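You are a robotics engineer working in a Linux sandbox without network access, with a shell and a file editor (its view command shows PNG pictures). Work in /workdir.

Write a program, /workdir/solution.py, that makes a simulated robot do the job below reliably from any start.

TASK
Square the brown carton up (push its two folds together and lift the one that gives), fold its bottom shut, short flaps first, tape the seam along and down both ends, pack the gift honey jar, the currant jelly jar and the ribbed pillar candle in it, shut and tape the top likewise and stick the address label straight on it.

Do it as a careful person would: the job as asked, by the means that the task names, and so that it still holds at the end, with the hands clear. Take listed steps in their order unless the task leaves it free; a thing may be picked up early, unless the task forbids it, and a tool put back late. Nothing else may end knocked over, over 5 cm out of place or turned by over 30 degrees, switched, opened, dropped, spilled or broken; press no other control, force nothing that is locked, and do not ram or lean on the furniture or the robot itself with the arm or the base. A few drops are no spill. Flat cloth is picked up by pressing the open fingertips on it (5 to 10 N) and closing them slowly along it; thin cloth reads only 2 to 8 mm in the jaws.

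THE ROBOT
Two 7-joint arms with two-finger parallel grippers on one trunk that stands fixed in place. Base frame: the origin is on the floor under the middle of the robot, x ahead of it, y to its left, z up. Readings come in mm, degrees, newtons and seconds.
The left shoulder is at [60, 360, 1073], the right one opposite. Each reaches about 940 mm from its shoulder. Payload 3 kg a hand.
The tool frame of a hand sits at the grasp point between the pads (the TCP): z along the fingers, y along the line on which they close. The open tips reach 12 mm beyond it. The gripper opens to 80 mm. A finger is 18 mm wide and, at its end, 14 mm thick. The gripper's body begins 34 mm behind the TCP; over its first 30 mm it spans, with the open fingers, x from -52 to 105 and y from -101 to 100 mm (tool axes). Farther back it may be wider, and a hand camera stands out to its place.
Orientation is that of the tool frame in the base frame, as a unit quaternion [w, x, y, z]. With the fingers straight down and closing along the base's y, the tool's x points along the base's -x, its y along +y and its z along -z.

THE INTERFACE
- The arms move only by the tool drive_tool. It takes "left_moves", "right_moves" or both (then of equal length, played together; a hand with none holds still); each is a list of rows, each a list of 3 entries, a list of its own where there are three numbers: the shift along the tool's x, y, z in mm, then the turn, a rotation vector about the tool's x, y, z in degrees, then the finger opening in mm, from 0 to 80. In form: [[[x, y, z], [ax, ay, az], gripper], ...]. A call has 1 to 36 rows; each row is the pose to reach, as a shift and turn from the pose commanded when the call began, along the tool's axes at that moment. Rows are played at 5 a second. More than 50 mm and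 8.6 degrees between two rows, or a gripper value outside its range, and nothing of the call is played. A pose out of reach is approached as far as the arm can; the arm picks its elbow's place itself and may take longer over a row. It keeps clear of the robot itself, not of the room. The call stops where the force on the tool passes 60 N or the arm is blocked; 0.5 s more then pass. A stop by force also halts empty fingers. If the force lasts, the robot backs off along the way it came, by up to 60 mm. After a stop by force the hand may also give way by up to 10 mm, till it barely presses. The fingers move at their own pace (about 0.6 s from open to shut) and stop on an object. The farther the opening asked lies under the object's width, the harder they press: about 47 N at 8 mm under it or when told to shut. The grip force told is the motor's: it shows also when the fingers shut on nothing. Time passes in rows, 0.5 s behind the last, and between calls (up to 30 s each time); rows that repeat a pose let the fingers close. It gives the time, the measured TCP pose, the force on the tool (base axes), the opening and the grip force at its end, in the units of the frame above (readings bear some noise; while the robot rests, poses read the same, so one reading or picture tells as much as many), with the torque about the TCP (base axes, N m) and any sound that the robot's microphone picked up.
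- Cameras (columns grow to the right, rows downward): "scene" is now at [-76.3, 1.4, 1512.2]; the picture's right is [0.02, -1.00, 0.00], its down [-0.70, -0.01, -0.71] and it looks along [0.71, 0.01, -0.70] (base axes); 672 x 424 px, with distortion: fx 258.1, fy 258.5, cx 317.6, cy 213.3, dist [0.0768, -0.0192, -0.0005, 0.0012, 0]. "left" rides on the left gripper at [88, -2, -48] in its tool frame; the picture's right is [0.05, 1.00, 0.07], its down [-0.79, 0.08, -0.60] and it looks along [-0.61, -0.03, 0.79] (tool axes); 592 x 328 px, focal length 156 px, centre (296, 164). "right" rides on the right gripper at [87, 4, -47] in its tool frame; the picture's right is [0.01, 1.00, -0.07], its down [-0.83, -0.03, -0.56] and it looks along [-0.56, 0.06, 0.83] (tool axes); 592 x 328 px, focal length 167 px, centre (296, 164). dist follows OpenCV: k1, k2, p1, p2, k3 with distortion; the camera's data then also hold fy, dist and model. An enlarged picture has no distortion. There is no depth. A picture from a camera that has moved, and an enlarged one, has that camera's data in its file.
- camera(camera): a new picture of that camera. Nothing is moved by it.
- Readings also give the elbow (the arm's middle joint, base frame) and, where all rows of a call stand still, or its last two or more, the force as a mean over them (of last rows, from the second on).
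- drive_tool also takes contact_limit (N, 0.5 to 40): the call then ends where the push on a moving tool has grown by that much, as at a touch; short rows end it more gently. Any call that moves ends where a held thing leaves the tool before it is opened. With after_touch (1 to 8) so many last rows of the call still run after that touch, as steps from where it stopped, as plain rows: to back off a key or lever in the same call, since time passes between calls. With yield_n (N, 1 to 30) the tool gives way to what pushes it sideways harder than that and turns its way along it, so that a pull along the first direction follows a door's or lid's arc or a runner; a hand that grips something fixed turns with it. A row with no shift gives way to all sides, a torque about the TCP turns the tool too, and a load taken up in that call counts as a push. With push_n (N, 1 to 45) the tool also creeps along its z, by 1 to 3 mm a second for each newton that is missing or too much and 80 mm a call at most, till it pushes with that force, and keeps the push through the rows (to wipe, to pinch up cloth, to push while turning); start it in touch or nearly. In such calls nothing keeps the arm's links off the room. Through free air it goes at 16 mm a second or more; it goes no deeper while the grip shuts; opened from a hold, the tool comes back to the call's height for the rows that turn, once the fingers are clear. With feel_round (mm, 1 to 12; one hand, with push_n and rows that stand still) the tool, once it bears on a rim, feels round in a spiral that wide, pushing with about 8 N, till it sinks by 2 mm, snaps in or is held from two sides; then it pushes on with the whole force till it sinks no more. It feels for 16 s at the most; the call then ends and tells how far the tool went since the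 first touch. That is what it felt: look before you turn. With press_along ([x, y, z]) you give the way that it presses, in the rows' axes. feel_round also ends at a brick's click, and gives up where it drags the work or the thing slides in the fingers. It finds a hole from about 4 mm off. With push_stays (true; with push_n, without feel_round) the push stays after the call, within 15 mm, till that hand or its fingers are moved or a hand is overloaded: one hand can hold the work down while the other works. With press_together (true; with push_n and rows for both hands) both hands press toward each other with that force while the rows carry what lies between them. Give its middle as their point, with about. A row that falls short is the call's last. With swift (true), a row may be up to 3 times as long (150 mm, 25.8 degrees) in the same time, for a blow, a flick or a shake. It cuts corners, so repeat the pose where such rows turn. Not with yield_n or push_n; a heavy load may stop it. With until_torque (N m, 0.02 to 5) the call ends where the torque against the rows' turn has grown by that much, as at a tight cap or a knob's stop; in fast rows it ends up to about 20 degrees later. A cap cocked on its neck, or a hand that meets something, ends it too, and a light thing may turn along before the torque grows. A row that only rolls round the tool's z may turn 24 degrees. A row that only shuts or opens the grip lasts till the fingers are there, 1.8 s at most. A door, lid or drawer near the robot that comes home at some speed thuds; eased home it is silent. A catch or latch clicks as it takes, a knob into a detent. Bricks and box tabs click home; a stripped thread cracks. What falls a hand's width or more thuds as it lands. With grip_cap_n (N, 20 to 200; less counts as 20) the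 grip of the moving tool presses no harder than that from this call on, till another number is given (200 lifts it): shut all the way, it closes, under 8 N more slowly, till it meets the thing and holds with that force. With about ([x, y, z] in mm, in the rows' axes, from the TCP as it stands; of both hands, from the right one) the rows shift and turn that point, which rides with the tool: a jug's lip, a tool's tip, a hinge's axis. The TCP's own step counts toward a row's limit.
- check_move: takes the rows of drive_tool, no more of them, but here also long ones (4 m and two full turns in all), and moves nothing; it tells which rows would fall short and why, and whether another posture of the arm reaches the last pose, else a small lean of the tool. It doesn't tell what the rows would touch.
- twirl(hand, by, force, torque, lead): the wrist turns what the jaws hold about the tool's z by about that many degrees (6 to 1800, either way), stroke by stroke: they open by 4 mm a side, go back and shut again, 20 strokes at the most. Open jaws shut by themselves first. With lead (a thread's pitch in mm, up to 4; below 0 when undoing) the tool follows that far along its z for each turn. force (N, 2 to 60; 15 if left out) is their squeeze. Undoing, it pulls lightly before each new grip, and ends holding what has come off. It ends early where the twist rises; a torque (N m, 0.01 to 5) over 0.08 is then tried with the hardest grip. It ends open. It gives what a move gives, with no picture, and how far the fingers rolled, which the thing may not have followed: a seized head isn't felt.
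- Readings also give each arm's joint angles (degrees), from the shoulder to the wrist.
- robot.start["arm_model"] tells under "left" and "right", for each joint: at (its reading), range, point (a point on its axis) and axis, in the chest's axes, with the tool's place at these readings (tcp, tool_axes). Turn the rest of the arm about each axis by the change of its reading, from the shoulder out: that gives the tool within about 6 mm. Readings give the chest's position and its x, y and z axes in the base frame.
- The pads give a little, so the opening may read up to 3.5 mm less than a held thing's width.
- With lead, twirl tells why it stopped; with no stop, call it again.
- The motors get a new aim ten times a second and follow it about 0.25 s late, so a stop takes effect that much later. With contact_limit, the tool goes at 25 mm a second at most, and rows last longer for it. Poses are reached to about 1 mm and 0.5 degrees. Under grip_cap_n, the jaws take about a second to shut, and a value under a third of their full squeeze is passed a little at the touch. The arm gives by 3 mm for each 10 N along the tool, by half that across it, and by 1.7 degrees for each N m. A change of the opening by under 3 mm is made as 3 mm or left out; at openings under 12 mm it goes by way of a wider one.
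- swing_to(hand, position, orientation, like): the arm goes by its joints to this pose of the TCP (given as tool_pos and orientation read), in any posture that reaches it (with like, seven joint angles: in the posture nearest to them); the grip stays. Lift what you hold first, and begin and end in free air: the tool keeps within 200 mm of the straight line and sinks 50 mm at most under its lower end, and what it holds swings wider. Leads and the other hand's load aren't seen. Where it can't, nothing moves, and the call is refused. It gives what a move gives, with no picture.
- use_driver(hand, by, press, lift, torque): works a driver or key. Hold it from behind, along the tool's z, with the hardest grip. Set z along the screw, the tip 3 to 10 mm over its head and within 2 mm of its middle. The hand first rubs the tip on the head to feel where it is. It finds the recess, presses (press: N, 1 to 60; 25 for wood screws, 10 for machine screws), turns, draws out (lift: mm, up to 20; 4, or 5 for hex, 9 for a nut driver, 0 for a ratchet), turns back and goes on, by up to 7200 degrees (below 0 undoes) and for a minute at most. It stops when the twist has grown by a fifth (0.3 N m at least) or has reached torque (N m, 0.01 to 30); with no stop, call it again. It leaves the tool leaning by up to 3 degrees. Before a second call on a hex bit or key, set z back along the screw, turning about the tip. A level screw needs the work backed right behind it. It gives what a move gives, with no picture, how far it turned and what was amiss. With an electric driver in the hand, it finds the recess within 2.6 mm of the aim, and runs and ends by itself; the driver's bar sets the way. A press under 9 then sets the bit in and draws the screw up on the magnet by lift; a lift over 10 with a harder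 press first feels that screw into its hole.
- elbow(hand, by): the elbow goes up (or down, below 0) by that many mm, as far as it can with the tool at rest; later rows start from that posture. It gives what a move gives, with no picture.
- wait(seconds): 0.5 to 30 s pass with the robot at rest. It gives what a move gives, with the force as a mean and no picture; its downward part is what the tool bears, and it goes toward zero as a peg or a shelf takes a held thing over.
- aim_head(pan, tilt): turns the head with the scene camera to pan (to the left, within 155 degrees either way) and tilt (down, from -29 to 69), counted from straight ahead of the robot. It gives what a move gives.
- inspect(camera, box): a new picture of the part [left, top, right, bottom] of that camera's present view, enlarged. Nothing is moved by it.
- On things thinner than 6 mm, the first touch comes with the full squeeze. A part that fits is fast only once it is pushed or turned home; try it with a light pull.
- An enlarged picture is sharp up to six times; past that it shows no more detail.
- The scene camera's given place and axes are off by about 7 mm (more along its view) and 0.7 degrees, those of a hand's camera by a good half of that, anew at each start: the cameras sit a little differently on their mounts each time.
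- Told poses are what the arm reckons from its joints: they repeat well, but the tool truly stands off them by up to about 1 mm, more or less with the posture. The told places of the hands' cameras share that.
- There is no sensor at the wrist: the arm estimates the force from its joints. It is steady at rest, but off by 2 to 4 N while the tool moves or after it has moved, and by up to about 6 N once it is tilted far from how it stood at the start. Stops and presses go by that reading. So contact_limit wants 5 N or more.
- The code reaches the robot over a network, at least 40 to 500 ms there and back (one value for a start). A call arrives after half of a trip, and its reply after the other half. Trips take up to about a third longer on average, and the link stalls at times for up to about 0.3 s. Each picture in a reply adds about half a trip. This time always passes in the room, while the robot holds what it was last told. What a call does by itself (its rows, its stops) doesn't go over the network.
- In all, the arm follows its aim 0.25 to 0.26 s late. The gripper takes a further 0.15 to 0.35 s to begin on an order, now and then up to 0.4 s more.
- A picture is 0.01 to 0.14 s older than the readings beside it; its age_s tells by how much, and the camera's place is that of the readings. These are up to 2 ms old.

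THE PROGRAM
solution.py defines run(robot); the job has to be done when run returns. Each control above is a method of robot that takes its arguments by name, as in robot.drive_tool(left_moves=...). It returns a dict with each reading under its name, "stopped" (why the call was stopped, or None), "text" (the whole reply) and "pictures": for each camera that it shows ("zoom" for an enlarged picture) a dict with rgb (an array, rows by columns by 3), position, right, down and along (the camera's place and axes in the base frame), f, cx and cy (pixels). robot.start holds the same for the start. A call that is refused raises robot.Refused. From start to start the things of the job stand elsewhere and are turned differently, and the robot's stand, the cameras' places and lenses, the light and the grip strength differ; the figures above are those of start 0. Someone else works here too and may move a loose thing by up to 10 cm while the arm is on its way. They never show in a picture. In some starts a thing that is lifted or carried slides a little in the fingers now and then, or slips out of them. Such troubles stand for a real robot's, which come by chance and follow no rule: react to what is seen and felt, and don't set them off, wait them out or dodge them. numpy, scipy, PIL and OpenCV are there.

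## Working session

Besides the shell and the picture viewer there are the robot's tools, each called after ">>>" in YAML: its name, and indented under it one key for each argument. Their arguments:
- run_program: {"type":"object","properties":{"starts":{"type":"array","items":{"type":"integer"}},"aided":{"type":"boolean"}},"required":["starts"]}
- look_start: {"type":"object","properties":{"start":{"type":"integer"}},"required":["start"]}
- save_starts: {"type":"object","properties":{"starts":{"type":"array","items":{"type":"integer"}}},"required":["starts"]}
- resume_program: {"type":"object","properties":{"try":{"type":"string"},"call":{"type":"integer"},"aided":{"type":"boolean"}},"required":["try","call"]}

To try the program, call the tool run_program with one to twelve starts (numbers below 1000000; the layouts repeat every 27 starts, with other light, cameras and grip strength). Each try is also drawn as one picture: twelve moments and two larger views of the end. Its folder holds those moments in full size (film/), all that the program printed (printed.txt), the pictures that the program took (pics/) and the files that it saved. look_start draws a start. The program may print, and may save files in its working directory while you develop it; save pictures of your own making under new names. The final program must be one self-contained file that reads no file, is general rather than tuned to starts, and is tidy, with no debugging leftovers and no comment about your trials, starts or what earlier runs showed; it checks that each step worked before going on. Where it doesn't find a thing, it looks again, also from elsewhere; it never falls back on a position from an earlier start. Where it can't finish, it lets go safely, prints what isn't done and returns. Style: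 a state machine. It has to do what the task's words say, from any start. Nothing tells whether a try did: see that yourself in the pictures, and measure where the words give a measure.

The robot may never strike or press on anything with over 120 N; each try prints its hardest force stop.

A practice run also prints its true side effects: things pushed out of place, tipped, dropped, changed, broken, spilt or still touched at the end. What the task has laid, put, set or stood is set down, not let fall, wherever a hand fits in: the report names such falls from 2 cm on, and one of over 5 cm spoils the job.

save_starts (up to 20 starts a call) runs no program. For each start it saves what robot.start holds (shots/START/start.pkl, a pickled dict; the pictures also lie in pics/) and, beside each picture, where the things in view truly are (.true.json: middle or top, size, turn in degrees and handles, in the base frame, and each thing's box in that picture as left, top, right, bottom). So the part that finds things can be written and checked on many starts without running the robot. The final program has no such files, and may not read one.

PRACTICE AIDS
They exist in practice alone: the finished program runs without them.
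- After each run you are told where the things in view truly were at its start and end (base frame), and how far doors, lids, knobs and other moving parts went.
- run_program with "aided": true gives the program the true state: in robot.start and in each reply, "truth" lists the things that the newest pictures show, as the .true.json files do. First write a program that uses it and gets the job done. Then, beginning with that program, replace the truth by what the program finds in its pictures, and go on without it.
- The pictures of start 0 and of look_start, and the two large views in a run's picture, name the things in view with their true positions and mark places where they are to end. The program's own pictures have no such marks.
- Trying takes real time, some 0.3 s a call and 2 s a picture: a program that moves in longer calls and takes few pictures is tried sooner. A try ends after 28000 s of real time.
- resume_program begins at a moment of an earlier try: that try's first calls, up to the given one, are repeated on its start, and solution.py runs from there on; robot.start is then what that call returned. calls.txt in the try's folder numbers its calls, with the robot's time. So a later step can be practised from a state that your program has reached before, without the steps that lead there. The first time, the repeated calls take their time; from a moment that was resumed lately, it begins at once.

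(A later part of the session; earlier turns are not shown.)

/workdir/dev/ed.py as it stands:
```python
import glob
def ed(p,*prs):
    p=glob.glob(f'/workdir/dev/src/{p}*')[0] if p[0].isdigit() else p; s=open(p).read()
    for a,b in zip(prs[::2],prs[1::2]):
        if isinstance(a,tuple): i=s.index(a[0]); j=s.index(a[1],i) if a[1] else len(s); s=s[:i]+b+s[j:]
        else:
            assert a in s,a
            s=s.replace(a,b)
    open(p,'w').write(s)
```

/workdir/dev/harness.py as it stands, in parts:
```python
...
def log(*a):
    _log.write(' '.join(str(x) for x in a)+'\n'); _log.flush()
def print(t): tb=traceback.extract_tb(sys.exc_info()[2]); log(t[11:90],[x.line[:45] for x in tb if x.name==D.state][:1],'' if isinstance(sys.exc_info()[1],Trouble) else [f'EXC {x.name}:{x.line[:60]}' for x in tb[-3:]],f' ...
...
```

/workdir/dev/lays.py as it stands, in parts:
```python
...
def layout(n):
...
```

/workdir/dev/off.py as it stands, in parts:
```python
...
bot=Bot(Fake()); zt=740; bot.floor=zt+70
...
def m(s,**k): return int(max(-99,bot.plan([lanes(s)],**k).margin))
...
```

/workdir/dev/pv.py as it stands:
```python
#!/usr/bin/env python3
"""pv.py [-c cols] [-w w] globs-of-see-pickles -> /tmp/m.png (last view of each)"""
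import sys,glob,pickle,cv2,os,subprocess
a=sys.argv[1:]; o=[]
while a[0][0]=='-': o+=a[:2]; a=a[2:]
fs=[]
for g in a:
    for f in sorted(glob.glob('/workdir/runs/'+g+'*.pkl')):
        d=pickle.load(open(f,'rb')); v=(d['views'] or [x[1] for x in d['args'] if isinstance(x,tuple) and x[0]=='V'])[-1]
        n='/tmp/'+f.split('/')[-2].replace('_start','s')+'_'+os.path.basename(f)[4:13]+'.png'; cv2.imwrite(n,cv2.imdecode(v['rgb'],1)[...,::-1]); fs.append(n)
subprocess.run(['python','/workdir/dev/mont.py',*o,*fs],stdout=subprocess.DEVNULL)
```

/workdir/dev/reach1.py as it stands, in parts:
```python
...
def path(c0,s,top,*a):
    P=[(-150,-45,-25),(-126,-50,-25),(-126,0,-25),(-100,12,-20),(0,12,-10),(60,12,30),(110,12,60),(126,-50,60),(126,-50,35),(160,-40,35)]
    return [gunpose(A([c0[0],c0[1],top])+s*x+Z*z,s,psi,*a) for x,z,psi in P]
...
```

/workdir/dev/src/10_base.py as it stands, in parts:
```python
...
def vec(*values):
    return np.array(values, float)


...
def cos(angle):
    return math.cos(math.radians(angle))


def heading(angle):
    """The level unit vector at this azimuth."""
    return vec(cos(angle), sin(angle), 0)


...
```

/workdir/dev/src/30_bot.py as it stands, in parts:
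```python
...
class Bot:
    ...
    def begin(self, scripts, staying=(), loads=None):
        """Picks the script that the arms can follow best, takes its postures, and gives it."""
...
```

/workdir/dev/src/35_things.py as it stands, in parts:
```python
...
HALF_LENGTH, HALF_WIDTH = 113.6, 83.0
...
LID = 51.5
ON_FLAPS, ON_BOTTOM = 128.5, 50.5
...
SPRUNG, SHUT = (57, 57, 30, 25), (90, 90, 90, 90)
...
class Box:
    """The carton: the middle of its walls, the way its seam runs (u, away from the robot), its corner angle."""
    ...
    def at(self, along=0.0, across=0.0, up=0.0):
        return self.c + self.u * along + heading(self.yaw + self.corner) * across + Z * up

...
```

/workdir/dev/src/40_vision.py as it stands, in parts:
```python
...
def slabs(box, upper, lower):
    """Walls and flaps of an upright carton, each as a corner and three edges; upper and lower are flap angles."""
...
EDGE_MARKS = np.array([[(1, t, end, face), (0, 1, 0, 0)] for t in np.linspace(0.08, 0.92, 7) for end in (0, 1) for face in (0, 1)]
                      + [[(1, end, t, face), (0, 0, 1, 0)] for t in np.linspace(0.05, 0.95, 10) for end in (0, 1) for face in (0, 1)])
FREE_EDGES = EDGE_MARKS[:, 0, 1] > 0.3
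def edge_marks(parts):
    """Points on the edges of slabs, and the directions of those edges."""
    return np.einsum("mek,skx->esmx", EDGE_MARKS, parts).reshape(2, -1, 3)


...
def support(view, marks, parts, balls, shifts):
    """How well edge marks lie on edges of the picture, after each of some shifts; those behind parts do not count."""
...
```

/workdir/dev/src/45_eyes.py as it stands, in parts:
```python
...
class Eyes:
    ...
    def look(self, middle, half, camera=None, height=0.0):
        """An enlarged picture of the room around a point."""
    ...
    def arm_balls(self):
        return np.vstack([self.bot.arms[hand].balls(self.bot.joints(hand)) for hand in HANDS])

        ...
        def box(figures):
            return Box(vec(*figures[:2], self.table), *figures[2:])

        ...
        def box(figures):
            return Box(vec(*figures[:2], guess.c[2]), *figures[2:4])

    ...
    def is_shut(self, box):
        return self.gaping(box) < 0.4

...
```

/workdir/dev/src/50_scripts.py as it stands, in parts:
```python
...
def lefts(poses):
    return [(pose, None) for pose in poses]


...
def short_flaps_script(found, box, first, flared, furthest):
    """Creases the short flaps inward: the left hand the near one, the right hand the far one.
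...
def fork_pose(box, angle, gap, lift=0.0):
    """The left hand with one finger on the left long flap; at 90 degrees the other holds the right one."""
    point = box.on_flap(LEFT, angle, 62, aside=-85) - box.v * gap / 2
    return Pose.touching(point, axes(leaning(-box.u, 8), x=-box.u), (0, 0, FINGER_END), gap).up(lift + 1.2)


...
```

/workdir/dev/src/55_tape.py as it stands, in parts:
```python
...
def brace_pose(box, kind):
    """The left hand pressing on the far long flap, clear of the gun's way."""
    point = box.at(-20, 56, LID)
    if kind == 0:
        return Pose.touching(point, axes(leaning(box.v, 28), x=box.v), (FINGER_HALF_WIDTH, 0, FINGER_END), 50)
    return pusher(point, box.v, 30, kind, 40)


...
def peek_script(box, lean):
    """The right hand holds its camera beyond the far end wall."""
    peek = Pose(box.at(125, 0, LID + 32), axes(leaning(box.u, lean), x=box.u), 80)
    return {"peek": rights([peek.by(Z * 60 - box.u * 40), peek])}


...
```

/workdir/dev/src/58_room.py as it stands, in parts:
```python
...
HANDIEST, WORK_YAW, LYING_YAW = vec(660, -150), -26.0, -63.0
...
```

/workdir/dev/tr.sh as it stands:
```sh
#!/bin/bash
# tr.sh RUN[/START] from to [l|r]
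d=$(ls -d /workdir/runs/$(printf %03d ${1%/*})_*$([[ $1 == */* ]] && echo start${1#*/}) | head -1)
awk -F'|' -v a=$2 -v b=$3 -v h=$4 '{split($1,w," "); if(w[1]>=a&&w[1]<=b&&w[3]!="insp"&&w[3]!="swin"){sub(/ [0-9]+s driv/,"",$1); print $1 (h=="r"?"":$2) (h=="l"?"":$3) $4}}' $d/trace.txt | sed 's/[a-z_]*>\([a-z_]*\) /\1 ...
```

```bash
cd /workdir/dev && python - <<'EOF'
from ed import ed
ed('45',('    def gaping','    def seam_is'),'''    def is_shut(self, box):
        """Whether the right long flap, which faces the camera, shows at no open angle."""
        view, balls, no_shift = self.look(box.at(up=LID), 170), self.arm_balls(), np.zeros((1, 3))
        shapes = [slabs(box, (90, 90, 90, angle), SHUT) for angle in range(-84, 67, 3)]
        return all(support(view, edge_marks(parts[RIGHT_FLAP])[:, FREE_EDGES], parts, balls, no_shift)[0] < 0.65
                   for parts in shapes)

''')
ed('40','FREE_EDGES = EDGE_MARKS[:, 0, 1] > 0.3\n','FREE_EDGES = EDGE_MARKS[:, 0, 1] > 0.3\nRIGHT_FLAP = slice(10, 11)\n')
ed('50','end = upright.at(26, 81.5, 120)','end = upright.at(0, 81.5, 120)')
ed('60','''Box(self.layout.spot + Z * ON_FLAPS, WORK_YAW)
        script = bot.begin([stand''','''Box(self.layout.spot + heading(WORK_YAW) * 15 + Z * ON_FLAPS, WORK_YAW, self.lying.corner)
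        script = bot.begin([stand''','''        self.box = replace(self.box, corner=self.lying.corner, c=self.box.at(-HALF_WIDTH * cos(self.lying.corner)))
''','')
EOF
python b.py; cat lg.sh; cat > /tmp/t.py <<'EOF'
import sys; sys.path.insert(0,'/workdir/dev')
from off import *
for c,cor,first,fl in (((680,-145,zt+ON_FLAPS),82,'right',0),((650,-190,zt+ON_FLAPS),80,'right',0),((690,-140,zt+ON_FLAPS),80,'left',0),((680,-145,zt+ON_BOTTOM),92,'left',1),((680,-145,zt+ON_BOTTOM),88,'right',1)):
    b=Box(vec(*c),-26); f=Box(b.c,-26+90-cor,cor); print(m(short_flaps_script(f,b,first,fl,112)),[m(peek_script(b,l)) for l in (10,0,-10)], m({"a":lefts([fork_pose(b,90,36),brace_pose(b,0)])}))
EOF
python /tmp/t.py
```

```text
ok
#!/bin/bash
# lg.sh RUN [from-pattern]
for d in $(ls -d /workdir/runs/$(printf %03d $1)_* | sort -V); do echo "## ${d##*start}: $(sed -n "/${2:-=survey}/,\$p" $d/log.txt | grep -v '^=survey' | cut -c1-${3:-170} | tr '\n' ';' | tr -s ' ' | sed 's/-0\([],; ]\)/0\1/g; s/fit 0//g; s/upri //g')"; done
17 [22, 22, 22] 22
11 [22, 22, 22] 22
18 [18, 22, 22] 22
16 [22, 22, 22] 22
16 [22, 22, 22] 22
```

>>> run_program:
  starts: [0,1,2,3,4,6,13,17]
  aided: true

```text
start 0: the program ran to its end; ended at 107 s after 87 calls; force stops 0; side effects: none; picture: runs/084_start0/film.png
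truly, at the start (base frame, mm): brown carton middle [772.0, -215.0, 745.0], turned -96.0 degrees; gift honey jar middle [678.0, 147.0, 778.0], turned 37.0 degrees; brown carton inside top [730.0, -211.0, 826.0], turned -96.0 degrees; currant jelly jar middle [652.0, -59.0, 778.0], turned 50.0 degrees; ribbed pillar candle middle [758.0, 200.0, 773.0], turned -77.0 degrees; address label middle [835.0, 16.0, 818.0], turned -85.0 degrees; brown carton back bottom flap middle [666.0, -365.0, 754.0], turned to 0.0 degrees (shut 90.0, open 0.0); parcel string ball middle [819.0, 265.0, 773.0], turned -55.0 degrees; brown carton right bottom flap middle [667.0, -395.0, 747.0], turned to -0.0 degrees (shut 90.0, open 0.0); brown carton front bottom flap middle [683.0, -206.0, 745.0], turned to 0.0 degrees (shut 90.0, open 0.0); brown carton left bottom flap middle [691.0, -176.0, 751.0], turned to 0.0 degrees (shut 90.0, open 0.0); brown carton back wall middle [755.0, -374.0, 754.0], turned to 178.0 degrees (shut 90.0, open 0.0)
truly, at the end (base frame, mm): brown carton middle [772.0, -215.0, 745.0], turned -96.0 degrees; gift honey jar middle [678.0, 147.0, 778.0], turned 37.0 degrees; brown carton inside top [730.0, -211.0, 826.0], turned -96.0 degrees; currant jelly jar middle [652.0, -23.0, 769.0], turned -3.0 degrees; ribbed pillar candle middle [758.0, 200.0, 773.0], turned -77.0 degrees; address label middle [835.0, 16.0, 818.0], turned -85.0 degrees
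truly, parts that move: brown carton back bottom flap turns from 90 (shut) to 0 (open) degrees: 0 at the start, 0 to 0 on the way, 0 at the end; brown carton right bottom flap turns from 90 (shut) to 0 (open) degrees: -0 at the start, -0 to -0 on the way, -0 at the end; brown carton front bottom flap turns from 90 (shut) to 0 (open) degrees: 0 at the start, 0 to 0 on the way, 0 at the end; brown carton left bottom flap turns from 90 (shut) to 0 (open) degrees: 0 at the start, 0 to 0 on the way, 0 at the end; brown carton back wall turns from 90 (shut) to 0 (open) degrees: 178 at the start, 178 to 178 on the way, 178 at the end; brown carton back top flap turns from 90 (shut) to 0 (open) degrees: 0 at the start, 0 to 0 on the way, 0 at the end; brown carton left wall turns from 90 (shut) to 0 (open) degrees: 2 at the start, 2 to 2 on the way, 2 at the end; brown carton front top flap turns from 90 (shut) to 0 (open) degrees: 0 at the start, 0 to 0 on the way, 0 at the end

start 1: the program ran to its end; ended at 1431 s after 641 calls; force stops 0; side effects: none; picture: runs/084_start1/film.png
truly, at the start (base frame, mm): brown carton middle [719.0, -215.0, 745.0], turned -92.0 degrees; gift honey jar middle [610.0, 0.0, 779.0], turned -150.0 degrees; brown carton inside top [677.0, -214.0, 827.0], turned -92.0 degrees; currant jelly jar middle [874.0, 180.0, 779.0], turned -144.0 degrees; ribbed pillar candle middle [697.0, 44.0, 774.0], turned -92.0 degrees; address label middle [831.0, 14.0, 819.0], turned -125.0 degrees; parcel string ball middle [766.0, 198.0, 774.0], turned -38.0 degrees; brown carton back bottom flap middle [626.0, -372.0, 755.0], turned to 0.0 degrees (shut 90.0, open 0.0); brown carton back wall middle [715.0, -375.0, 755.0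], turned to 178.0 degrees (shut 90.0, open 0.0); label feeder middle [852.0, -1.0, 781.0], turned -125.0 degrees; brown carton front bottom flap middle [630.0, -212.0, 745.0], turned to 0.0 degrees (shut 90.0, open 0.0); brown carton left bottom flap middle [635.0, -182.0, 752.0], turned to 0.0 degrees (shut 90.0, open 0.0); brown carton back top flap middle [804.0, -377.0, 755.0], turned to 0.0 degrees (shut 90.0, open 0.0); brown carton left wall middle [720.0, -185.0, 752.0], turned to 2.0 degrees (shut 90.0, open 0.0); red tape gun middle [704.0, -648.0, 773.0], turned -39.0 degrees; brown carton front top flap middle [808.0, -217.0, 745.0], turned to 0.0 degrees (shut 90.0, open 0.0)
truly, at the end (base frame, mm): brown carton middle [652.0, -238.0, 873.0], turned -23.0 degrees; gift honey jar middle [595.0, 145.0, 779.0], turned -151.0 degrees; brown carton inside top [683.0, -163.0, 915.0], turned -23.0 degrees; currant jelly jar middle [874.0, 180.0, 779.0], turned -144.0 degrees; ribbed pillar candle middle [598.0, 240.0, 774.0], turned -92.0 degrees; address label middle [831.0, 14.0, 819.0], turned -125.0 degrees
truly, parts that move: brown carton back bottom flap turns from 90 (shut) to 0 (open) degrees: 0 at the start, -5.5 to 90.3 on the way, 90.3 at the end; brown carton back wall turns from 90 (shut) to 0 (open) degrees: 178 at the start, 45 to 178 on the way, 92.4 at the end; brown carton front bottom flap turns from 90 (shut) to 0 (open) degrees: 0 at the start, -135.7 to 90.3 on the way, 90.2 at the end; brown carton left bottom flap turns from 90 (shut) to 0 (open) degrees: 0 at the start, -0.4 to 115.1 on the way, 90 at the end; brown carton back top flap turns from 90 (shut) to 0 (open) degrees: 0 at the start, -2.1 to 4.6 on the way, -0.1 at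 the end; brown carton left wall turns from 90 (shut) to 0 (open) degrees: 2 at the start, 2 to 135 on the way, 87.6 at the end; brown carton front top flap turns from 90 (shut) to 0 (open) degrees: 0 at the start, -2.4 to 5.1 on the way, 1.3 at the end; brown carton left top flap turns from 90 (shut) to 0 (open) degrees: 0 at the start, 0 to 0.4 on the way, 0.3 at the end

start 2: the program ran to its end; ended at 1049 s after 475 calls; force stops 0; side effects: none; picture: runs/084_start2/film.png
truly, at the start (base frame, mm): brown carton middle [696.0, -253.0, 751.0], turned -98.0 degrees; gift honey jar middle [735.0, -83.0, 784.0], turned 71.0 degrees; brown carton inside top [654.0, -247.0, 833.0], turned -98.0 degrees; currant jelly jar middle [754.0, 133.0, 784.0], turned 48.0 degrees; ribbed pillar candle middle [701.0, 3.0, 779.0], turned 50.0 degrees; address label middle [849.0, 11.0, 825.0], turned -117.0 degrees; parcel string ball middle [737.0, 223.0, 779.0], turned -70.0 degrees; brown carton back bottom flap middle [585.0, -399.0, 761.0], turned to 0.0 degrees (shut 90.0, open 0.0); brown carton front bottom flap middle [608.0, -240.0, 751.0], turned to 0.0 degrees (shut 90.0, open 0.0); label feeder middle [872.0, -1.0, 787.0], turned -117.0 degrees; brown carton back wall middle [673.0, -411.0, 761.0], turned to 178.0 degrees (shut 90.0, open 0.0); brown carton left bottom flap middle [616.0, -211.0, 758.0], turned to 0.0 degrees (shut 90.0, open 0.0); brown carton left wall middle [700.0, -223.0, 758.0], turned to 2.0 degrees (shut 90.0, open 0.0); brown carton back top flap middle [761.0, -424.0, 761.0], turned to 0.0 degrees (shut 90.0, open 0.0); brown carton front top flap middle [784.0, -266.0, 751.0], turned to 0.0 degrees (shut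 90.0, open 0.0); brown carton left top flap middle [784.0, -236.0, 758.0], turned to 0.0 degrees (shut 90.0, open 0.0)
truly, at the end (base frame, mm): brown carton middle [636.0, -223.0, 878.0], turned -27.0 degrees; gift honey jar middle [591.0, 239.0, 784.0], turned 71.0 degrees; brown carton inside top [674.0, -150.0, 920.0], turned -27.0 degrees; currant jelly jar middle [754.0, 133.0, 784.0], turned 48.0 degrees; ribbed pillar candle middle [584.0, 155.0, 779.0], turned 50.0 degrees; address label middle [849.0, 11.0, 825.0], turned -117.0 degrees
truly, parts that move: brown carton back bottom flap turns from 90 (shut) to 0 (open) degrees: 0 at the start, -6.2 to 90.3 on the way, 90.3 at the end; brown carton front bottom flap turns from 90 (shut) to 0 (open) degrees: 0 at the start, -135.7 to 90.3 on the way, 90.2 at the end; brown carton back wall turns from 90 (shut) to 0 (open) degrees: 178 at the start, 45 to 178 on the way, 92.4 at the end; brown carton left bottom flap turns from 90 (shut) to 0 (open) degrees: 0 at the start, -0.7 to 116 on the way, 90 at the end; brown carton left wall turns from 90 (shut) to 0 (open) degrees: 2 at the start, 2 to 135 on the way, 87.6 at the end; brown carton back top flap turns from 90 (shut) to 0 (open) degrees: 0 at the start, -1.6 to 5.9 on the way, 0.4 at the end; brown carton front top flap turns from 90 (shut) to 0 (open) degrees: 0 at the start, -3.4 to 4.2 on the way, 1.7 at the end; brown carton left top flap turns from 90 (shut) to 0 (open) degrees: 0 at the start, 0 to 0.4 on the way, 0.3 at the end

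start 3: the program ran to its end; ended at 627 s after 338 calls; force stops 0; side effects: none; picture: runs/084_start3/film.png
truly, at the start (base frame, mm): brown carton middle [680.0, -236.0, 741.0], turned -79.0 degrees; gift honey jar middle [690.0, -37.0, 774.0], turned 170.0 degrees; brown carton inside top [639.0, -245.0, 823.0], turned -79.0 degrees; currant jelly jar middle [639.0, 101.0, 774.0], turned -45.0 degrees; ribbed pillar candle middle [598.0, 13.0, 769.0], turned 45.0 degrees; address label middle [861.0, -31.0, 815.0], turned -98.0 degrees; brown carton left bottom flap middle [591.0, -224.0, 748.0], turned to 0.0 degrees (shut 90.0, open 0.0); brown carton front bottom flap middle [593.0, -254.0, 741.0], turned to 0.0 degrees (shut 90.0, open 0.0); brown carton back bottom flap middle [625.0, -411.0, 751.0], turned to 0.0 degrees (shut 90.0, open 0.0); brown carton left wall middle [674.0, -207.0, 748.0], turned to 2.0 degrees (shut 90.0, open 0.0); brown carton back wall middle [712.0, -393.0, 751.0], turned to 178.0 degrees (shut 90.0, open 0.0)
truly, at the end (base frame, mm): brown carton middle [696.0, -83.0, 789.0], turned -29.0 degrees; gift honey jar middle [590.0, 267.0, 775.0], turned 170.0 degrees; brown carton inside top [656.0, -155.0, 747.0], turned -29.0 degrees; currant jelly jar middle [639.0, 101.0, 775.0], turned -45.0 degrees; ribbed pillar candle middle [586.0, 172.0, 769.0], turned 40.0 degrees; address label middle [861.0, -31.0, 815.0], turned -98.0 degrees
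truly, parts that move: brown carton left bottom flap turns from 90 (shut) to 0 (open) degrees: 0 at the start, -0.3 to 118 on the way, 89.8 at the end; brown carton front bottom flap turns from 90 (shut) to 0 (open) degrees: 0 at the start, -134.4 to 90.3 on the way, 90.1 at the end; brown carton back bottom flap turns from 90 (shut) to 0 (open) degrees: 0 at the start, -7.5 to 90.3 on the way, 90.1 at the end; brown carton left wall turns from 90 (shut) to 0 (open) degrees: 2 at the start, 2 to 135 on the way, 87.6 at the end; brown carton back wall turns from 90 (shut) to 0 (open) degrees: 178 at the start, 45 to 178 on the way, 92.4 at the end; brown carton back top flap turns from 90 (shut) to 0 (open) degrees: 0 at the start, -134.6 to 5.6 on the way, -70.5 at the end; brown carton front top flap turns from 90 (shut) to 0 (open) degrees: 0 at the start, -98.9 to 4.9 on the way, -50 at the end; brown carton left top flap turns from 90 (shut) to 0 (open) degrees: 0 at the start, -42.1 to 26.9 on the way, -18.5 at the end

start 4: the program ran to its end; ended at 693 s after 308 calls; force stops 0; side effects: none; picture: runs/084_start4/film.png
truly, at the start (base frame, mm): brown carton middle [705.0, -210.0, 742.0], turned -73.0 degrees; gift honey jar middle [625.0, 153.0, 775.0], turned -2.0 degrees; brown carton inside top [665.0, -223.0, 823.0], turned -73.0 degrees; currant jelly jar middle [647.0, 36.0, 775.0], turned -65.0 degrees; ribbed pillar candle middle [747.0, 155.0, 770.0], turned -5.0 degrees; address label middle [799.0, 15.0, 815.0], turned -82.0 degrees; brown carton left bottom flap middle [615.0, -207.0, 748.0], turned to 0.0 degrees (shut 90.0, open 0.0); brown carton front bottom flap middle [620.0, -237.0, 742.0], turned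 to 0.0 degrees (shut 90.0, open 0.0); brown carton left wall middle [696.0, -181.0, 748.0], turned to 2.0 degrees (shut 90.0, open 0.0); parcel string ball middle [755.0, 330.0, 770.0], turned -30.0 degrees; brown carton back bottom flap middle [668.0, -389.0, 751.0], turned to 0.0 degrees (shut 90.0, open 0.0); brown carton back wall middle [753.0, -363.0, 751.0], turned to 178.0 degrees (shut 90.0, open 0.0); label feeder middle [825.0, 19.0, 777.0], turned -82.0 degrees; brown carton left top flap middle [777.0, -156.0, 748.0], turned to 0.0 degrees (shut 90.0, open 0.0); brown carton front top flap middle [790.0, -184.0, 742.0], turned to 0.0 degrees (shut 90.0, open 0.0); brown carton back top flap middle [838.0, -336.0, 751.0], turned to 0.0 degrees (shut 90.0, open 0.0)
truly, at the end (base frame, mm): brown carton middle [668.0, -235.0, 869.0], turned -20.0 degrees; gift honey jar middle [625.0, 153.0, 775.0], turned -2.0 degrees; brown carton inside top [696.0, -158.0, 911.0], turned -20.0 degrees; currant jelly jar middle [587.0, 236.0, 775.0], turned -65.0 degrees; ribbed pillar candle middle [747.0, 155.0, 770.0], turned -5.0 degrees; address label middle [799.0, 15.0, 815.0], turned -82.0 degrees
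truly, parts that move: brown carton left bottom flap turns from 90 (shut) to 0 (open) degrees: 0 at the start, -0.1 to 118.5 on the way, 90 at the end; brown carton front bottom flap turns from 90 (shut) to 0 (open) degrees: 0 at the start, -134.7 to 90.3 on the way, 90.3 at the end; brown carton left wall turns from 90 (shut) to 0 (open) degrees: 2 at the start, 2 to 135 on the way, 87.9 at the end; brown carton back bottom flap turns from 90 (shut) to 0 (open) degrees: 0 at the start, -5.2 to 90.3 on the way, 90.3 at the end; brown carton back wall turns from 90 (shut) to 0 (open) degrees: 178 at the start, 45 to 178 on the way, 92.1 at the end; brown carton left top flap turns from 90 (shut) to 0 (open) degrees: 0 at the start, 0 to 0 on the way, -0 at the end; brown carton front top flap turns from 90 (shut) to 0 (open) degrees: 0 at the start, -2 to 3.1 on the way, 1.7 at the end; brown carton back top flap turns from 90 (shut) to 0 (open) degrees: 0 at the start, -1.5 to 2.5 on the way, -0.4 at the end

start 6: the program ran to its end; ended at 918 s after 448 calls; force stops 0; side effects: none; picture: runs/084_start6/film.png
truly, at the start (base frame, mm): brown carton middle [717.0, -391.0, 748.0], turned -71.0 degrees; gift honey jar middle [776.0, 47.0, 782.0], turned 165.0 degrees; brown carton inside top [677.0, -405.0, 830.0], turned -71.0 degrees; currant jelly jar middle [683.0, 3.0, 782.0], turned 177.0 degrees; ribbed pillar candle middle [695.0, -139.0, 777.0], turned 160.0 degrees; address label middle [871.0, -102.0, 822.0], turned -94.0 degrees; brown carton left bottom flap middle [626.0, -390.0, 755.0], turned to 0.0 degrees (shut 90.0, open 0.0); brown carton front bottom flap middle [633.0, -420.0, 748.0], turned to 0.0 degrees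 (shut 90.0, open 0.0); brown carton back bottom flap middle [685.0, -571.0, 758.0], turned to 0.0 degrees (shut 90.0, open 0.0); brown carton left wall middle [707.0, -363.0, 755.0], turned to 2.0 degrees (shut 90.0, open 0.0); label feeder middle [897.0, -104.0, 784.0], turned -94.0 degrees; brown carton back wall middle [769.0, -542.0, 758.0], turned to 178.0 degrees (shut 90.0, open 0.0); parcel string ball middle [876.0, 200.0, 777.0], turned -80.0 degrees; brown carton left top flap middle [787.0, -335.0, 755.0], turned to 0.0 degrees (shut 90.0, open 0.0); brown carton front top flap middle [801.0, -362.0, 748.0], turned to 0.0 degrees (shut 90.0, open 0.0); brown carton back top flap middle [853.0, -513.0, 758.0], turned to 0.0 degrees (shut 90.0, open 0.0)
truly, at the end (base frame, mm): brown carton middle [646.0, -264.0, 876.0], turned -25.0 degrees; gift honey jar middle [776.0, 47.0, 782.0], turned 165.0 degrees; brown carton inside top [681.0, -189.0, 917.0], turned -25.0 degrees; currant jelly jar middle [651.0, 147.0, 782.0], turned 177.0 degrees; ribbed pillar candle middle [672.0, 44.0, 777.0], turned 160.0 degrees; address label middle [871.0, -102.0, 822.0], turned -94.0 degrees
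truly, parts that move: brown carton left bottom flap turns from 90 (shut) to 0 (open) degrees: 0 at the start, -0.7 to 116.5 on the way, 90 at the end; brown carton front bottom flap turns from 90 (shut) to 0 (open) degrees: 0 at the start, -135.3 to 90.3 on the way, 90.2 at the end; brown carton back bottom flap turns from 90 (shut) to 0 (open) degrees: 0 at the start, -5.8 to 90.3 on the way, 90.3 at the end; brown carton left wall turns from 90 (shut) to 0 (open) degrees: 2 at the start, 2 to 135 on the way, 87.8 at the end; brown carton back wall turns from 90 (shut) to 0 (open) degrees: 178 at the start, 45 to 178 on the way, 92.2 at the end; brown carton left top flap turns from 90 (shut) to 0 (open) degrees: 0 at the start, 0 to 0 on the way, 0 at the end; brown carton front top flap turns from 90 (shut) to 0 (open) degrees: 0 at the start, -2 to 5.3 on the way, 1.1 at the end; brown carton back top flap turns from 90 (shut) to 0 (open) degrees: 0 at the start, -14.1 to 2.6 on the way, -9.8 at the end

start 13: the program ran to its end; ended at 464 s after 195 calls; force stops 0; side effects: none; picture: runs/084_start13/film.png
truly, at the start (base frame, mm): gift honey jar middle [698.0, 105.0, 773.0], turned 61.0 degrees; brown carton inside top [683.0, -311.0, 821.0], turned -97.0 degrees; currant jelly jar middle [591.0, 45.0, 773.0], turned -144.0 degrees; ribbed pillar candle middle [569.0, -91.0, 768.0], turned -152.0 degrees; address label middle [782.0, -66.0, 813.0], turned -80.0 degrees; brown carton back bottom flap middle [616.0, -464.0, 749.0], turned to 0.0 degrees (shut 90.0, open 0.0); brown carton right bottom flap middle [616.0, -494.0, 742.0], turned to -0.0 degrees (shut 90.0, open 0.0); brown carton front bottom flap middle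 [636.0, -305.0, 740.0], turned to 0.0 degrees (shut 90.0, open 0.0); brown carton back wall middle [704.0, -475.0, 749.0], turned to 178.0 degrees (shut 90.0, open 0.0); brown carton left bottom flap middle [644.0, -276.0, 746.0], turned to 0.0 degrees (shut 90.0, open 0.0); brown carton left wall middle [728.0, -286.0, 746.0], turned to 2.0 degrees (shut 90.0, open 0.0); brown carton back top flap middle [793.0, -486.0, 749.0], turned to 0.0 degrees (shut 90.0, open 0.0)
truly, at the end (base frame, mm): brown carton middle [623.0, -302.0, 867.0], turned -22.0 degrees; gift honey jar middle [698.0, 105.0, 773.0], turned 61.0 degrees; brown carton inside top [654.0, -225.0, 907.0], turned -22.0 degrees; currant jelly jar middle [629.0, 176.0, 773.0], turned -144.0 degrees; ribbed pillar candle middle [634.0, 274.0, 768.0], turned -153.0 degrees; address label middle [782.0, -66.0, 813.0], turned -80.0 degrees; brown carton front bottom flap middle [628.0, -290.0, 954.0], turned to 14.9 degrees (shut 90.0, open 0.0)
truly, parts that move: brown carton back bottom flap turns from 90 (shut) to 0 (open) degrees: 0 at the start, -12.9 to 20.9 on the way, -1.9 at the end; brown carton right bottom flap turns from 90 (shut) to 0 (open) degrees: -0 at the start, -0.1 to -0 on the way, -0.1 at the end; brown carton front bottom flap turns from 90 (shut) to 0 (open) degrees: 0 at the start, 0 to 34.8 on the way, 14.9 at the end; brown carton back wall turns from 90 (shut) to 0 (open) degrees: 178 at the start, 45 to 178 on the way, 110 at the end; brown carton left bottom flap turns from 90 (shut) to 0 (open) degrees: 0 at the start, -3 to 0 on the way, -2.7 at the end; brown carton left wall turns from 90 (shut) to 0 (open) degrees: 2 at the start, 2 to 135 on the way, 70 at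 the end; brown carton back top flap turns from 90 (shut) to 0 (open) degrees: 0 at the start, -87.3 to 0.5 on the way, -32.2 at the end; brown carton front top flap turns from 90 (shut) to 0 (open) degrees: 0 at the start, 0 to 10.3 on the way, 1.5 at the end

start 17: the program ran to its end; ended at 959 s after 480 calls; force stops 0; side effects: none; picture: runs/084_start17/film.png
truly, at the start (base frame, mm): gift honey jar middle [710.0, 127.0, 773.0], turned -62.0 degrees; brown carton inside top [684.0, -120.0, 821.0], turned -81.0 degrees; currant jelly jar middle [751.0, 347.0, 773.0], turned -91.0 degrees; ribbed pillar candle middle [637.0, 105.0, 768.0], turned -123.0 degrees; address label middle [871.0, 158.0, 813.0], turned -89.0 degrees; brown carton left bottom flap middle [638.0, -96.0, 746.0], turned to 0.0 degrees (shut 90.0, open 0.0); brown carton front bottom flap middle [638.0, -127.0, 740.0], turned to 0.0 degrees (shut 90.0, open 0.0); brown carton back bottom flap middle [662.0, -285.0, 749.0], turned to 0.0 degrees (shut 90.0, open 0.0); brown carton right bottom flap middle [671.0, -314.0, 742.0], turned to -0.0 degrees (shut 90.0, open 0.0); brown carton left wall middle [722.0, -83.0, 746.0], turned to 2.0 degrees (shut 90.0, open 0.0); brown carton back wall middle [750.0, -271.0, 749.0], turned to 178.0 degrees (shut 90.0, open 0.0); parcel string ball middle [750.0, 454.0, 768.0], turned -117.0 degrees; brown carton left top flap middle [805.0, -71.0, 746.0], turned to 0.0 degrees (shut 90.0, open 0.0); brown carton front top flap middle [814.0, -100.0, 740.0], turned to 0.0 degrees (shut 90.0, open 0.0)
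truly, at the end (base frame, mm): brown carton middle [739.0, -229.0, 867.0], turned -3.0 degrees; gift honey jar middle [668.0, 281.0, 773.0], turned -63.0 degrees; brown carton inside top [743.0, -147.0, 909.0], turned -3.0 degrees; currant jelly jar middle [751.0, 347.0, 773.0], turned -91.0 degrees; ribbed pillar candle middle [633.0, 186.0, 768.0], turned -134.0 degrees; address label middle [871.0, 158.0, 813.0], turned -89.0 degrees
truly, parts that move: brown carton left bottom flap turns from 90 (shut) to 0 (open) degrees: 0 at the start, -1.5 to 116.7 on the way, 90 at the end; brown carton front bottom flap turns from 90 (shut) to 0 (open) degrees: 0 at the start, -133.7 to 90.3 on the way, 90.2 at the end; brown carton back bottom flap turns from 90 (shut) to 0 (open) degrees: 0 at the start, -6.3 to 90.3 on the way, 90.3 at the end; brown carton right bottom flap turns from 90 (shut) to 0 (open) degrees: -0 at the start, -0 to 107.8 on the way, 90 at the end; brown carton left wall turns from 90 (shut) to 0 (open) degrees: 2 at the start, 2 to 135 on the way, 88.1 at the end; brown carton back wall turns from 90 (shut) to 0 (open) degrees: 178 at the start, 45 to 178 on the way, 91.9 at the end; brown carton left top flap turns from 90 (shut) to 0 (open) degrees: 0 at the start, 0 to 0.1 on the way, 0 at the end; brown carton front top flap turns from 90 (shut) to 0 (open) degrees: 0 at the start, -2.8 to 4.1 on the way, 1.5 at the end
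```

```bash
cd /workdir/dev && cat > lt.sh <<'EOF'
#!/bin/bash
# lt.sh RUN : states and troubles only
for d in $(ls -d /workdir/runs/$(printf %03d $1)_* | sort -V); do echo "## ${d##*start}: $(grep -E '^=|^[a-z_]+:|FAIL|BAD|STOP|EXC|label on|thud|backing' $d/log.txt | grep -vE '^=(survey|prepare|feel|find_tube|find_side)' | cut -c1-${2:-150} | sed 's/^=\([a-z]\)[a-z]*_\([a-z][a-z]\)[a-z]*@/\1\2@/; s/^=\([a-z]\{3\}\)[a-z]*@/\1@/' | tr '\n' ' ' | tr -s ' ')"; done
EOF
chmod +x lt.sh; ./lt.sh 84
```

```text
## 0: cwa@30 [38] carry:17 l 652,-60,900 F-1,-0,0 g25 STOP row 4 (left hand): the held thing left the tool; the commanded pose is now clear_way: stopped in row 4 (left hand): the held thing left the tool; the comm ['self.move_aside(min(self.in_way, key=lambda g'] @38 good jel [652.0, -23.0, 769.0]90 FAIL good jel [652.0, -23.0, 769.0]90 FAIL cwa@56 good jel [652.0, -23.0, 769.0]90 FAIL clear_way: the jelly jar is not to be seen from the left hand ['self.move_aside(min(self.in_way, key=lambda g'] @60 good jel [652.0, -23.0, 769.0]90 FAIL good jel [652.0, -23.0, 769.0]90 FAIL cwa@77 good jel [652.0, -23.0, 769.0]90 FAIL clear_way: the jelly jar is not to be seen from the left hand ['self.move_aside(min(self.in_way, key=lambda g'] @81 == end @85 t=107 
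## 1: cwa@30 cwa@57 nud@85 squ@103 sup@121 lyin 684,-110,-26,88 fit 0.20 FAIL spr@134 fsh@152 flo@179 fold_long: the right hand finds nothing firm to press on ['bot.bear("right", 26)'] @189 fca@194 flo@196 fgu@219 tap@230 cta@300 check_tape: the near end is not taped ['require(eyes.end_is_taped(self.box, -1, "scen'] @304 fca@306 hsh@309 fgu@315 tap@326 tape: the gun's roller does not find the end wall ['run.descend()'] @375 fca@384 hsh@387 fgu@393 tap@404 tape: the gun's roller does not find the end wall ['run.descend()'] @453 fca@462 hsh@465 fgu@471 tap@482 cta@552 check_tape: the near end is not taped ['require(eyes.end_is_taped(self.box, -1, "scen'] @556 fca@558 hsh@561 fgu@567 tap@578 tape: the gun's roller does not find the end wall ['run.descend()'] @630 == end @639 t=1430 
## 2: cwa@30 cwa@57 nud@85 squ@103 sup@121 lyin 681,-112,-26,88 fit 0.28 FAIL spr@134 fsh@153 flo@184 fgu@207 tap@218 cta@288 check_tape: the near end is not taped ['require(eyes.end_is_taped(self.box, -1, "scen'] @292 fca@294 hsh@297 fgu@303 tap@314 cta@378 check_tape: the near end is not taped ['require(eyes.end_is_taped(self.box, -1, "scen'] @382 fca@384 hsh@387 fgu@393 tap@404 cta@467 check_tape: the near end is not taped ['require(eyes.end_is_taped(self.box, -1, "scen'] @471 == end @473 t=1048 
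## 3: cwa@30 cwa@57 squ@85 sup@103 lyin 677,-111,-26,88 fit 0.26 FAIL spr@116 fsh@135 flo@164 fgu@187 tap@198 cta@261 tov@271 spr@292 pac@317 pack: the honey jar is out of reach ['self.move_aside(good, card_balls(slabs(box, s'] @321 pac@324 pack: the honey jar is out of reach ['self.move_aside(good, card_balls(slabs(box, s'] @328 pac@330 pack: the honey jar is out of reach ['self.move_aside(good, card_balls(slabs(box, s'] @334 == end @336 t=626 
## 4: cwa@30 nud@57 nud@75 squ@93 sup@111 lyin 700,-111,-26,88 fit 0.27 FAIL spr@124 fsh@142 flo@171 fold_long: the right hand finds nothing firm to press on ['bot.bear("right", 26)'] @181 fca@186 flo@188 fgu@210 tap@221 tape: the gun's roller does not find the end wall ['run.descend()'] @268 [271] put_back:6 r 784,-572,873 F0,3,-0 g0 heard: thud STOP row 14 (right hand): the held thing left the tool; the commanded pose is n backing off: stopped in row 14 (right hand): the held thing left the tool; the [] @271 fca@277 hsh@280 fgu@286 gun ? FAIL gun ? FAIL fetch_gun: the tape gun is not to be seen ['gun = eyes.seek("right", eyes.gun)'] @290 fgu@292 gun ? FAIL gun ? FAIL fetch_gun: the tape gun is not to be seen ['gun = eyes.seek("right", eyes.gun)'] @296 fgu@298 gun ? FAIL gun ? FAIL fetch_gun: the tape gun is not to be seen ['gun = eyes.seek("right", eyes.gun)'] @302 == end @306 t=692 
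## 6: cwa@30 cwa@57 clear_way: there is no room for the pillar candle ['self.move_aside(min(self.in_way, key=lambda g'] @58 cwa@70 nud@98 nud@116 squ@134 sup@152 lyin 691,-142,-26,88 fit 0.24 FAIL spr@165 fsh@184 flo@209 fgu@233 tap@244 tape: the gun's roller does not find the end wall ['run.descend()'] @289 fca@298 hsh@301 fgu@307 tap@318 tape: the gun's roller does not find the end wall ['run.descend()'] @363 fca@372 hsh@375 fgu@381 tap@392 tape: the gun's roller does not find the end wall ['run.descend()'] @437 == end @446 t=917 
## 13: cwa@30 cwa@57 nud@85 nud@103 squ@121 sup@139 lyin 665,-167,-27,88 fit 0.24 FAIL spr@152 spread: a hand met something in its way ['bot.gently(script["bend right"])'] @165 fca@172 hsh@175 hold_shut: a hand met something in its way ['bot.gently(script["fork"])'] @179 fca@183 hsh@186 hold_shut: the arms cannot reach the work ['script = bot.begin([{"approach": lefts([fork.'] @186 fca@188 hsh@191 hold_shut: the arms cannot reach the work ['script = bot.begin([{"approach": lefts([fork.'] @191 == end @193 t=462 
## 17: cwa@30 cwa@46 cwa@73 nud@101 squ@119 sup@137 lyin 711,-110,-26,88 fit 0.24 FAIL spr@150 fsh@169 flo@194 fgu@219 tap@230 tape: the gun's roller does not find the end wall ['run.descend()'] @277 fca@286 hsh@289 fgu@295 tap@306 tape: the gun's roller does not find the end wall ['run.descend()'] @357 fca@366 hsh@369 fgu@375 tap@386 cta@449 check_tape: the near end is not taped ['require(eyes.end_is_taped(self.box, -1, "scen'] @453 fca@455 hsh@458 fgu@464 fetch_gun: the arms cannot reach the work ['self.taping = script = bot.begin([tape_script'] @466 fgu@468 fetch_gun: the arms cannot reach the work ['self.taping = script = bot.begin([tape_script'] @470 fgu@472 fetch_gun: the arms cannot reach the work ['self.taping = script = bot.begin([tape_script']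 @474 == end @478 t=959 
```

```bash
cd /workdir/dev && python pv.py -c 4 -w 336 '084_start1/see_0304_end' '084_start2/see_0292_end' '084_start2/see_0471_end' '084_start17/see_0453_end' '084_start3/see_026?_end' '084_start6/see_030?_is' '084_start13/see_015?_up'; ./tr.sh 84/2 262 283 r | cut -c1-130; ./tr.sh 84/6 280 290 | cut -c1-150
```

```text
262 descend r* 426,-21,1082 F5,-2,-5 T-0.1,0.5,0.5 g22.1/20 right joints allow a turn about the tool's z of: [140.0, -220.0] heard
263 tape>lean r* 426,-22,1068 F3,0,-4 T-0.1,0.5,0.2 g22.1/20 right joints allow a turn about the tool's z of: [140.0, -210.0]
264 tape>lean r* 433,-24,1068 F1,2,-4 T0,0.5,0.1 g22.1/20 right joints allow a turn about the tool's z of: [150.0, -210.0]
265 tape>lean r* 433,-25,1068 F0,2,-4 T0.1,0.7,0.2 g22.4/20 right joints allow a turn about the tool's z of: [150.0, -210.0]
266 tape>lean r* 433,-25,1069 F0,2,-4 T0.1,0.8,0.3 g22.8/20 right joints allow a turn about the tool's z of: [150.0, -210.0]
267 tape>lean r* 433,-25,1069 F0,2,-4 T0.2,0.8,0.3 g23.1/20 right joints allow a turn about the tool's z of: [150.0, -210.0]
268 tape>lean r* 433,-24,1068 F0,3,-4 T0.3,0.8,0.3 g23.5/20 right joints allow a turn about the tool's z of: [150.0, -210.0]
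269 tape>lean r* 432,-24,1068 F-1,3,-2 T0.1,1.0,0.1 g25.5/20 right joints allow a turn about the tool's z of: [160.0, -200.0]
270 tape>lean r* 433,-25,1068 F3,1,-4 T0,0.7,0.2 g26.0/20 right joints allow a turn about the tool's z of: [170.0, -190.0]
271 tape>lean r* 434,-25,1068 F4,2,-5 T0,0.7,0.2 g26.0/20 right joints allow a turn about the tool's z of: [170.0, -190.0]
272 tape>lean r* 433,-25,1068 F3,0,-6 T0.1,0.6,0.2 g26.0/20 right joints allow a turn about the tool's z of: [180.0, -180.0] heard
273 descend r* 434,-25,1029 F3,1,-4 T0.1,0.6,0.2 g26.0/20 right joints allow a turn about the tool's z of: [180.0, -170.0]
274 cut r* 458,-38,1052 F3,1,-4 T-0.2,0.7,0.1 g26.0/20 right joints allow a turn about the tool's z of: [170.0, -190.0]
275 cut r* 468,-43,1059 F2,1,-6 T0,0.6,0 g26.0/20 right joints allow a turn about the tool's z of: [160.0, -190.0]
276 cut r* 479,-48,1066 F3,2,-5 T-0.2,0.7,0.1 g26.0/20 right joints allow a turn about the tool's z of: [160.0, -200.0]
277 cut r* 490,-55,1072 F2,1,-5 T0,0.4,0 g25.2/20 right joints allow a turn about the tool's z of: [150.0, -210.0]
278 cut r* 503,-61,1077 F3,1,-5 T0,0.5,0.1 g24.4/20 right joints allow a turn about the tool's z of: [150.0, -210.0]
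279 cut r* 514,-67,1081 F2,0,-4 T-0.2,0.5,0 g23.4/20 right joints allow a turn about the tool's z of: [140.0, -220.0]
280 tape>ease r* 503,-60,1084 F4,-1,5 T-0.6,-0.7,0.4 g34.1/20 right joints allow a turn about the tool's z of: [110.0, -250.0] hea
281 tape back r* 708,-664,928 F1,0,-5 T0,0.4,0 g22.0/20 right joints allow a turn about the tool's z of: [160.0, -200.0] heard: ri
282 tape lay r* 709,-665,792 F0,0,-1 T-0.2,-0.1,0 g22.0/20 right joints allow a turn about the tool's z of: [170.0, -200.0]
283 tape>touch r* 709,-666,784 F0,1,1 T-0.1,-0.2,0.2 g22.0/20 right joints allow a turn about the tool's z of: [170.0, -200.0] TOU
280 roll_to l 684,-130,939 F-6,2,24 T0.2,0.4,-0.1 g50.3/0 r* 636,-165,1126 F2,-2,8 T-0.6,-0.2,0.5 g21.8/38 right joints allow a turn about the tool's 
281 roll_to l 684,-130,939 F-6,2,24 T0.2,0.4,-0.1 g50.3/1 r* 606,-150,1126 F1,-2,10 T-0.8,-0.1,0.4 g21.8/38 right joints allow a turn about the tool's
282 descend l 685,-129,939 F-5,1,24 T0.3,0.4,-0.1 g50.3/0 r* 438,-71,1069 F0,-1,-2 T-0.6,0.2,0.4 g21.8/38 right joints allow a turn about the tool's z
283 tape>lean l 685,-129,939 F-5,1,24 T0.2,0.4,-0.1 g50.3/0 r* 438,-71,1056 F-1,0,-2 T-0.8,0.4,0.2 g21.8/38 right joints allow a turn about the tool's
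284 tape>lean l 686,-129,939 F-3,0,23 T0.2,0.4,-0.1 g50.3/0 r* 444,-73,1057 F-4,0,0 T-0.6,0.2,0.2 g21.8/38 right joints allow a turn about the tool's 
285 tape>lean l 686,-129,939 F-2,0,23 T0.2,0.4,-0.1 g50.3/0 r* 444,-73,1057 F-4,1,0 T-0.5,0.5,0.2 g21.8/38 right joints allow a turn about the tool's 
286 tape>lean l 686,-129,939 F-2,0,23 T0.2,0.4,-0.1 g50.3/0 r* 445,-75,1057 F-3,0,0 T-0.6,0.1,0.2 g21.8/39 right joints allow a turn about the tool's 
287 tape>lean l 686,-129,939 F-3,0,24 T0.2,0.4,-0.1 g50.3/1 r* 445,-74,1057 F-1,0,-3 T-0.6,0.1,0.2 g21.8/37 right joints allow a turn about the tool's
288 tape>lean l 686,-129,939 F-3,0,23 T0.2,0.4,-0.1 g50.3/0 r* 445,-74,1056 F0,0,-2 T-0.5,0.2,0.4 g21.8/38 right joints allow a turn about the tool's 
289 tape>lean l 686,-129,939 F-3,0,24 T0.2,0.4,-0.1 g50.3/0 r* 445,-74,1056 F0,0,-3 T-0.4,0.1,0.2 g21.8/38 right joints allow a turn about the tool's 
290 530s wait back_off l 686,-129,939 F-3,0,23 T0.2,0.4,-0.1 g50.3/1 r 445,-74,1056 F0,0,-3 T-0.4,0.1,0.2 g21.8/38 
```

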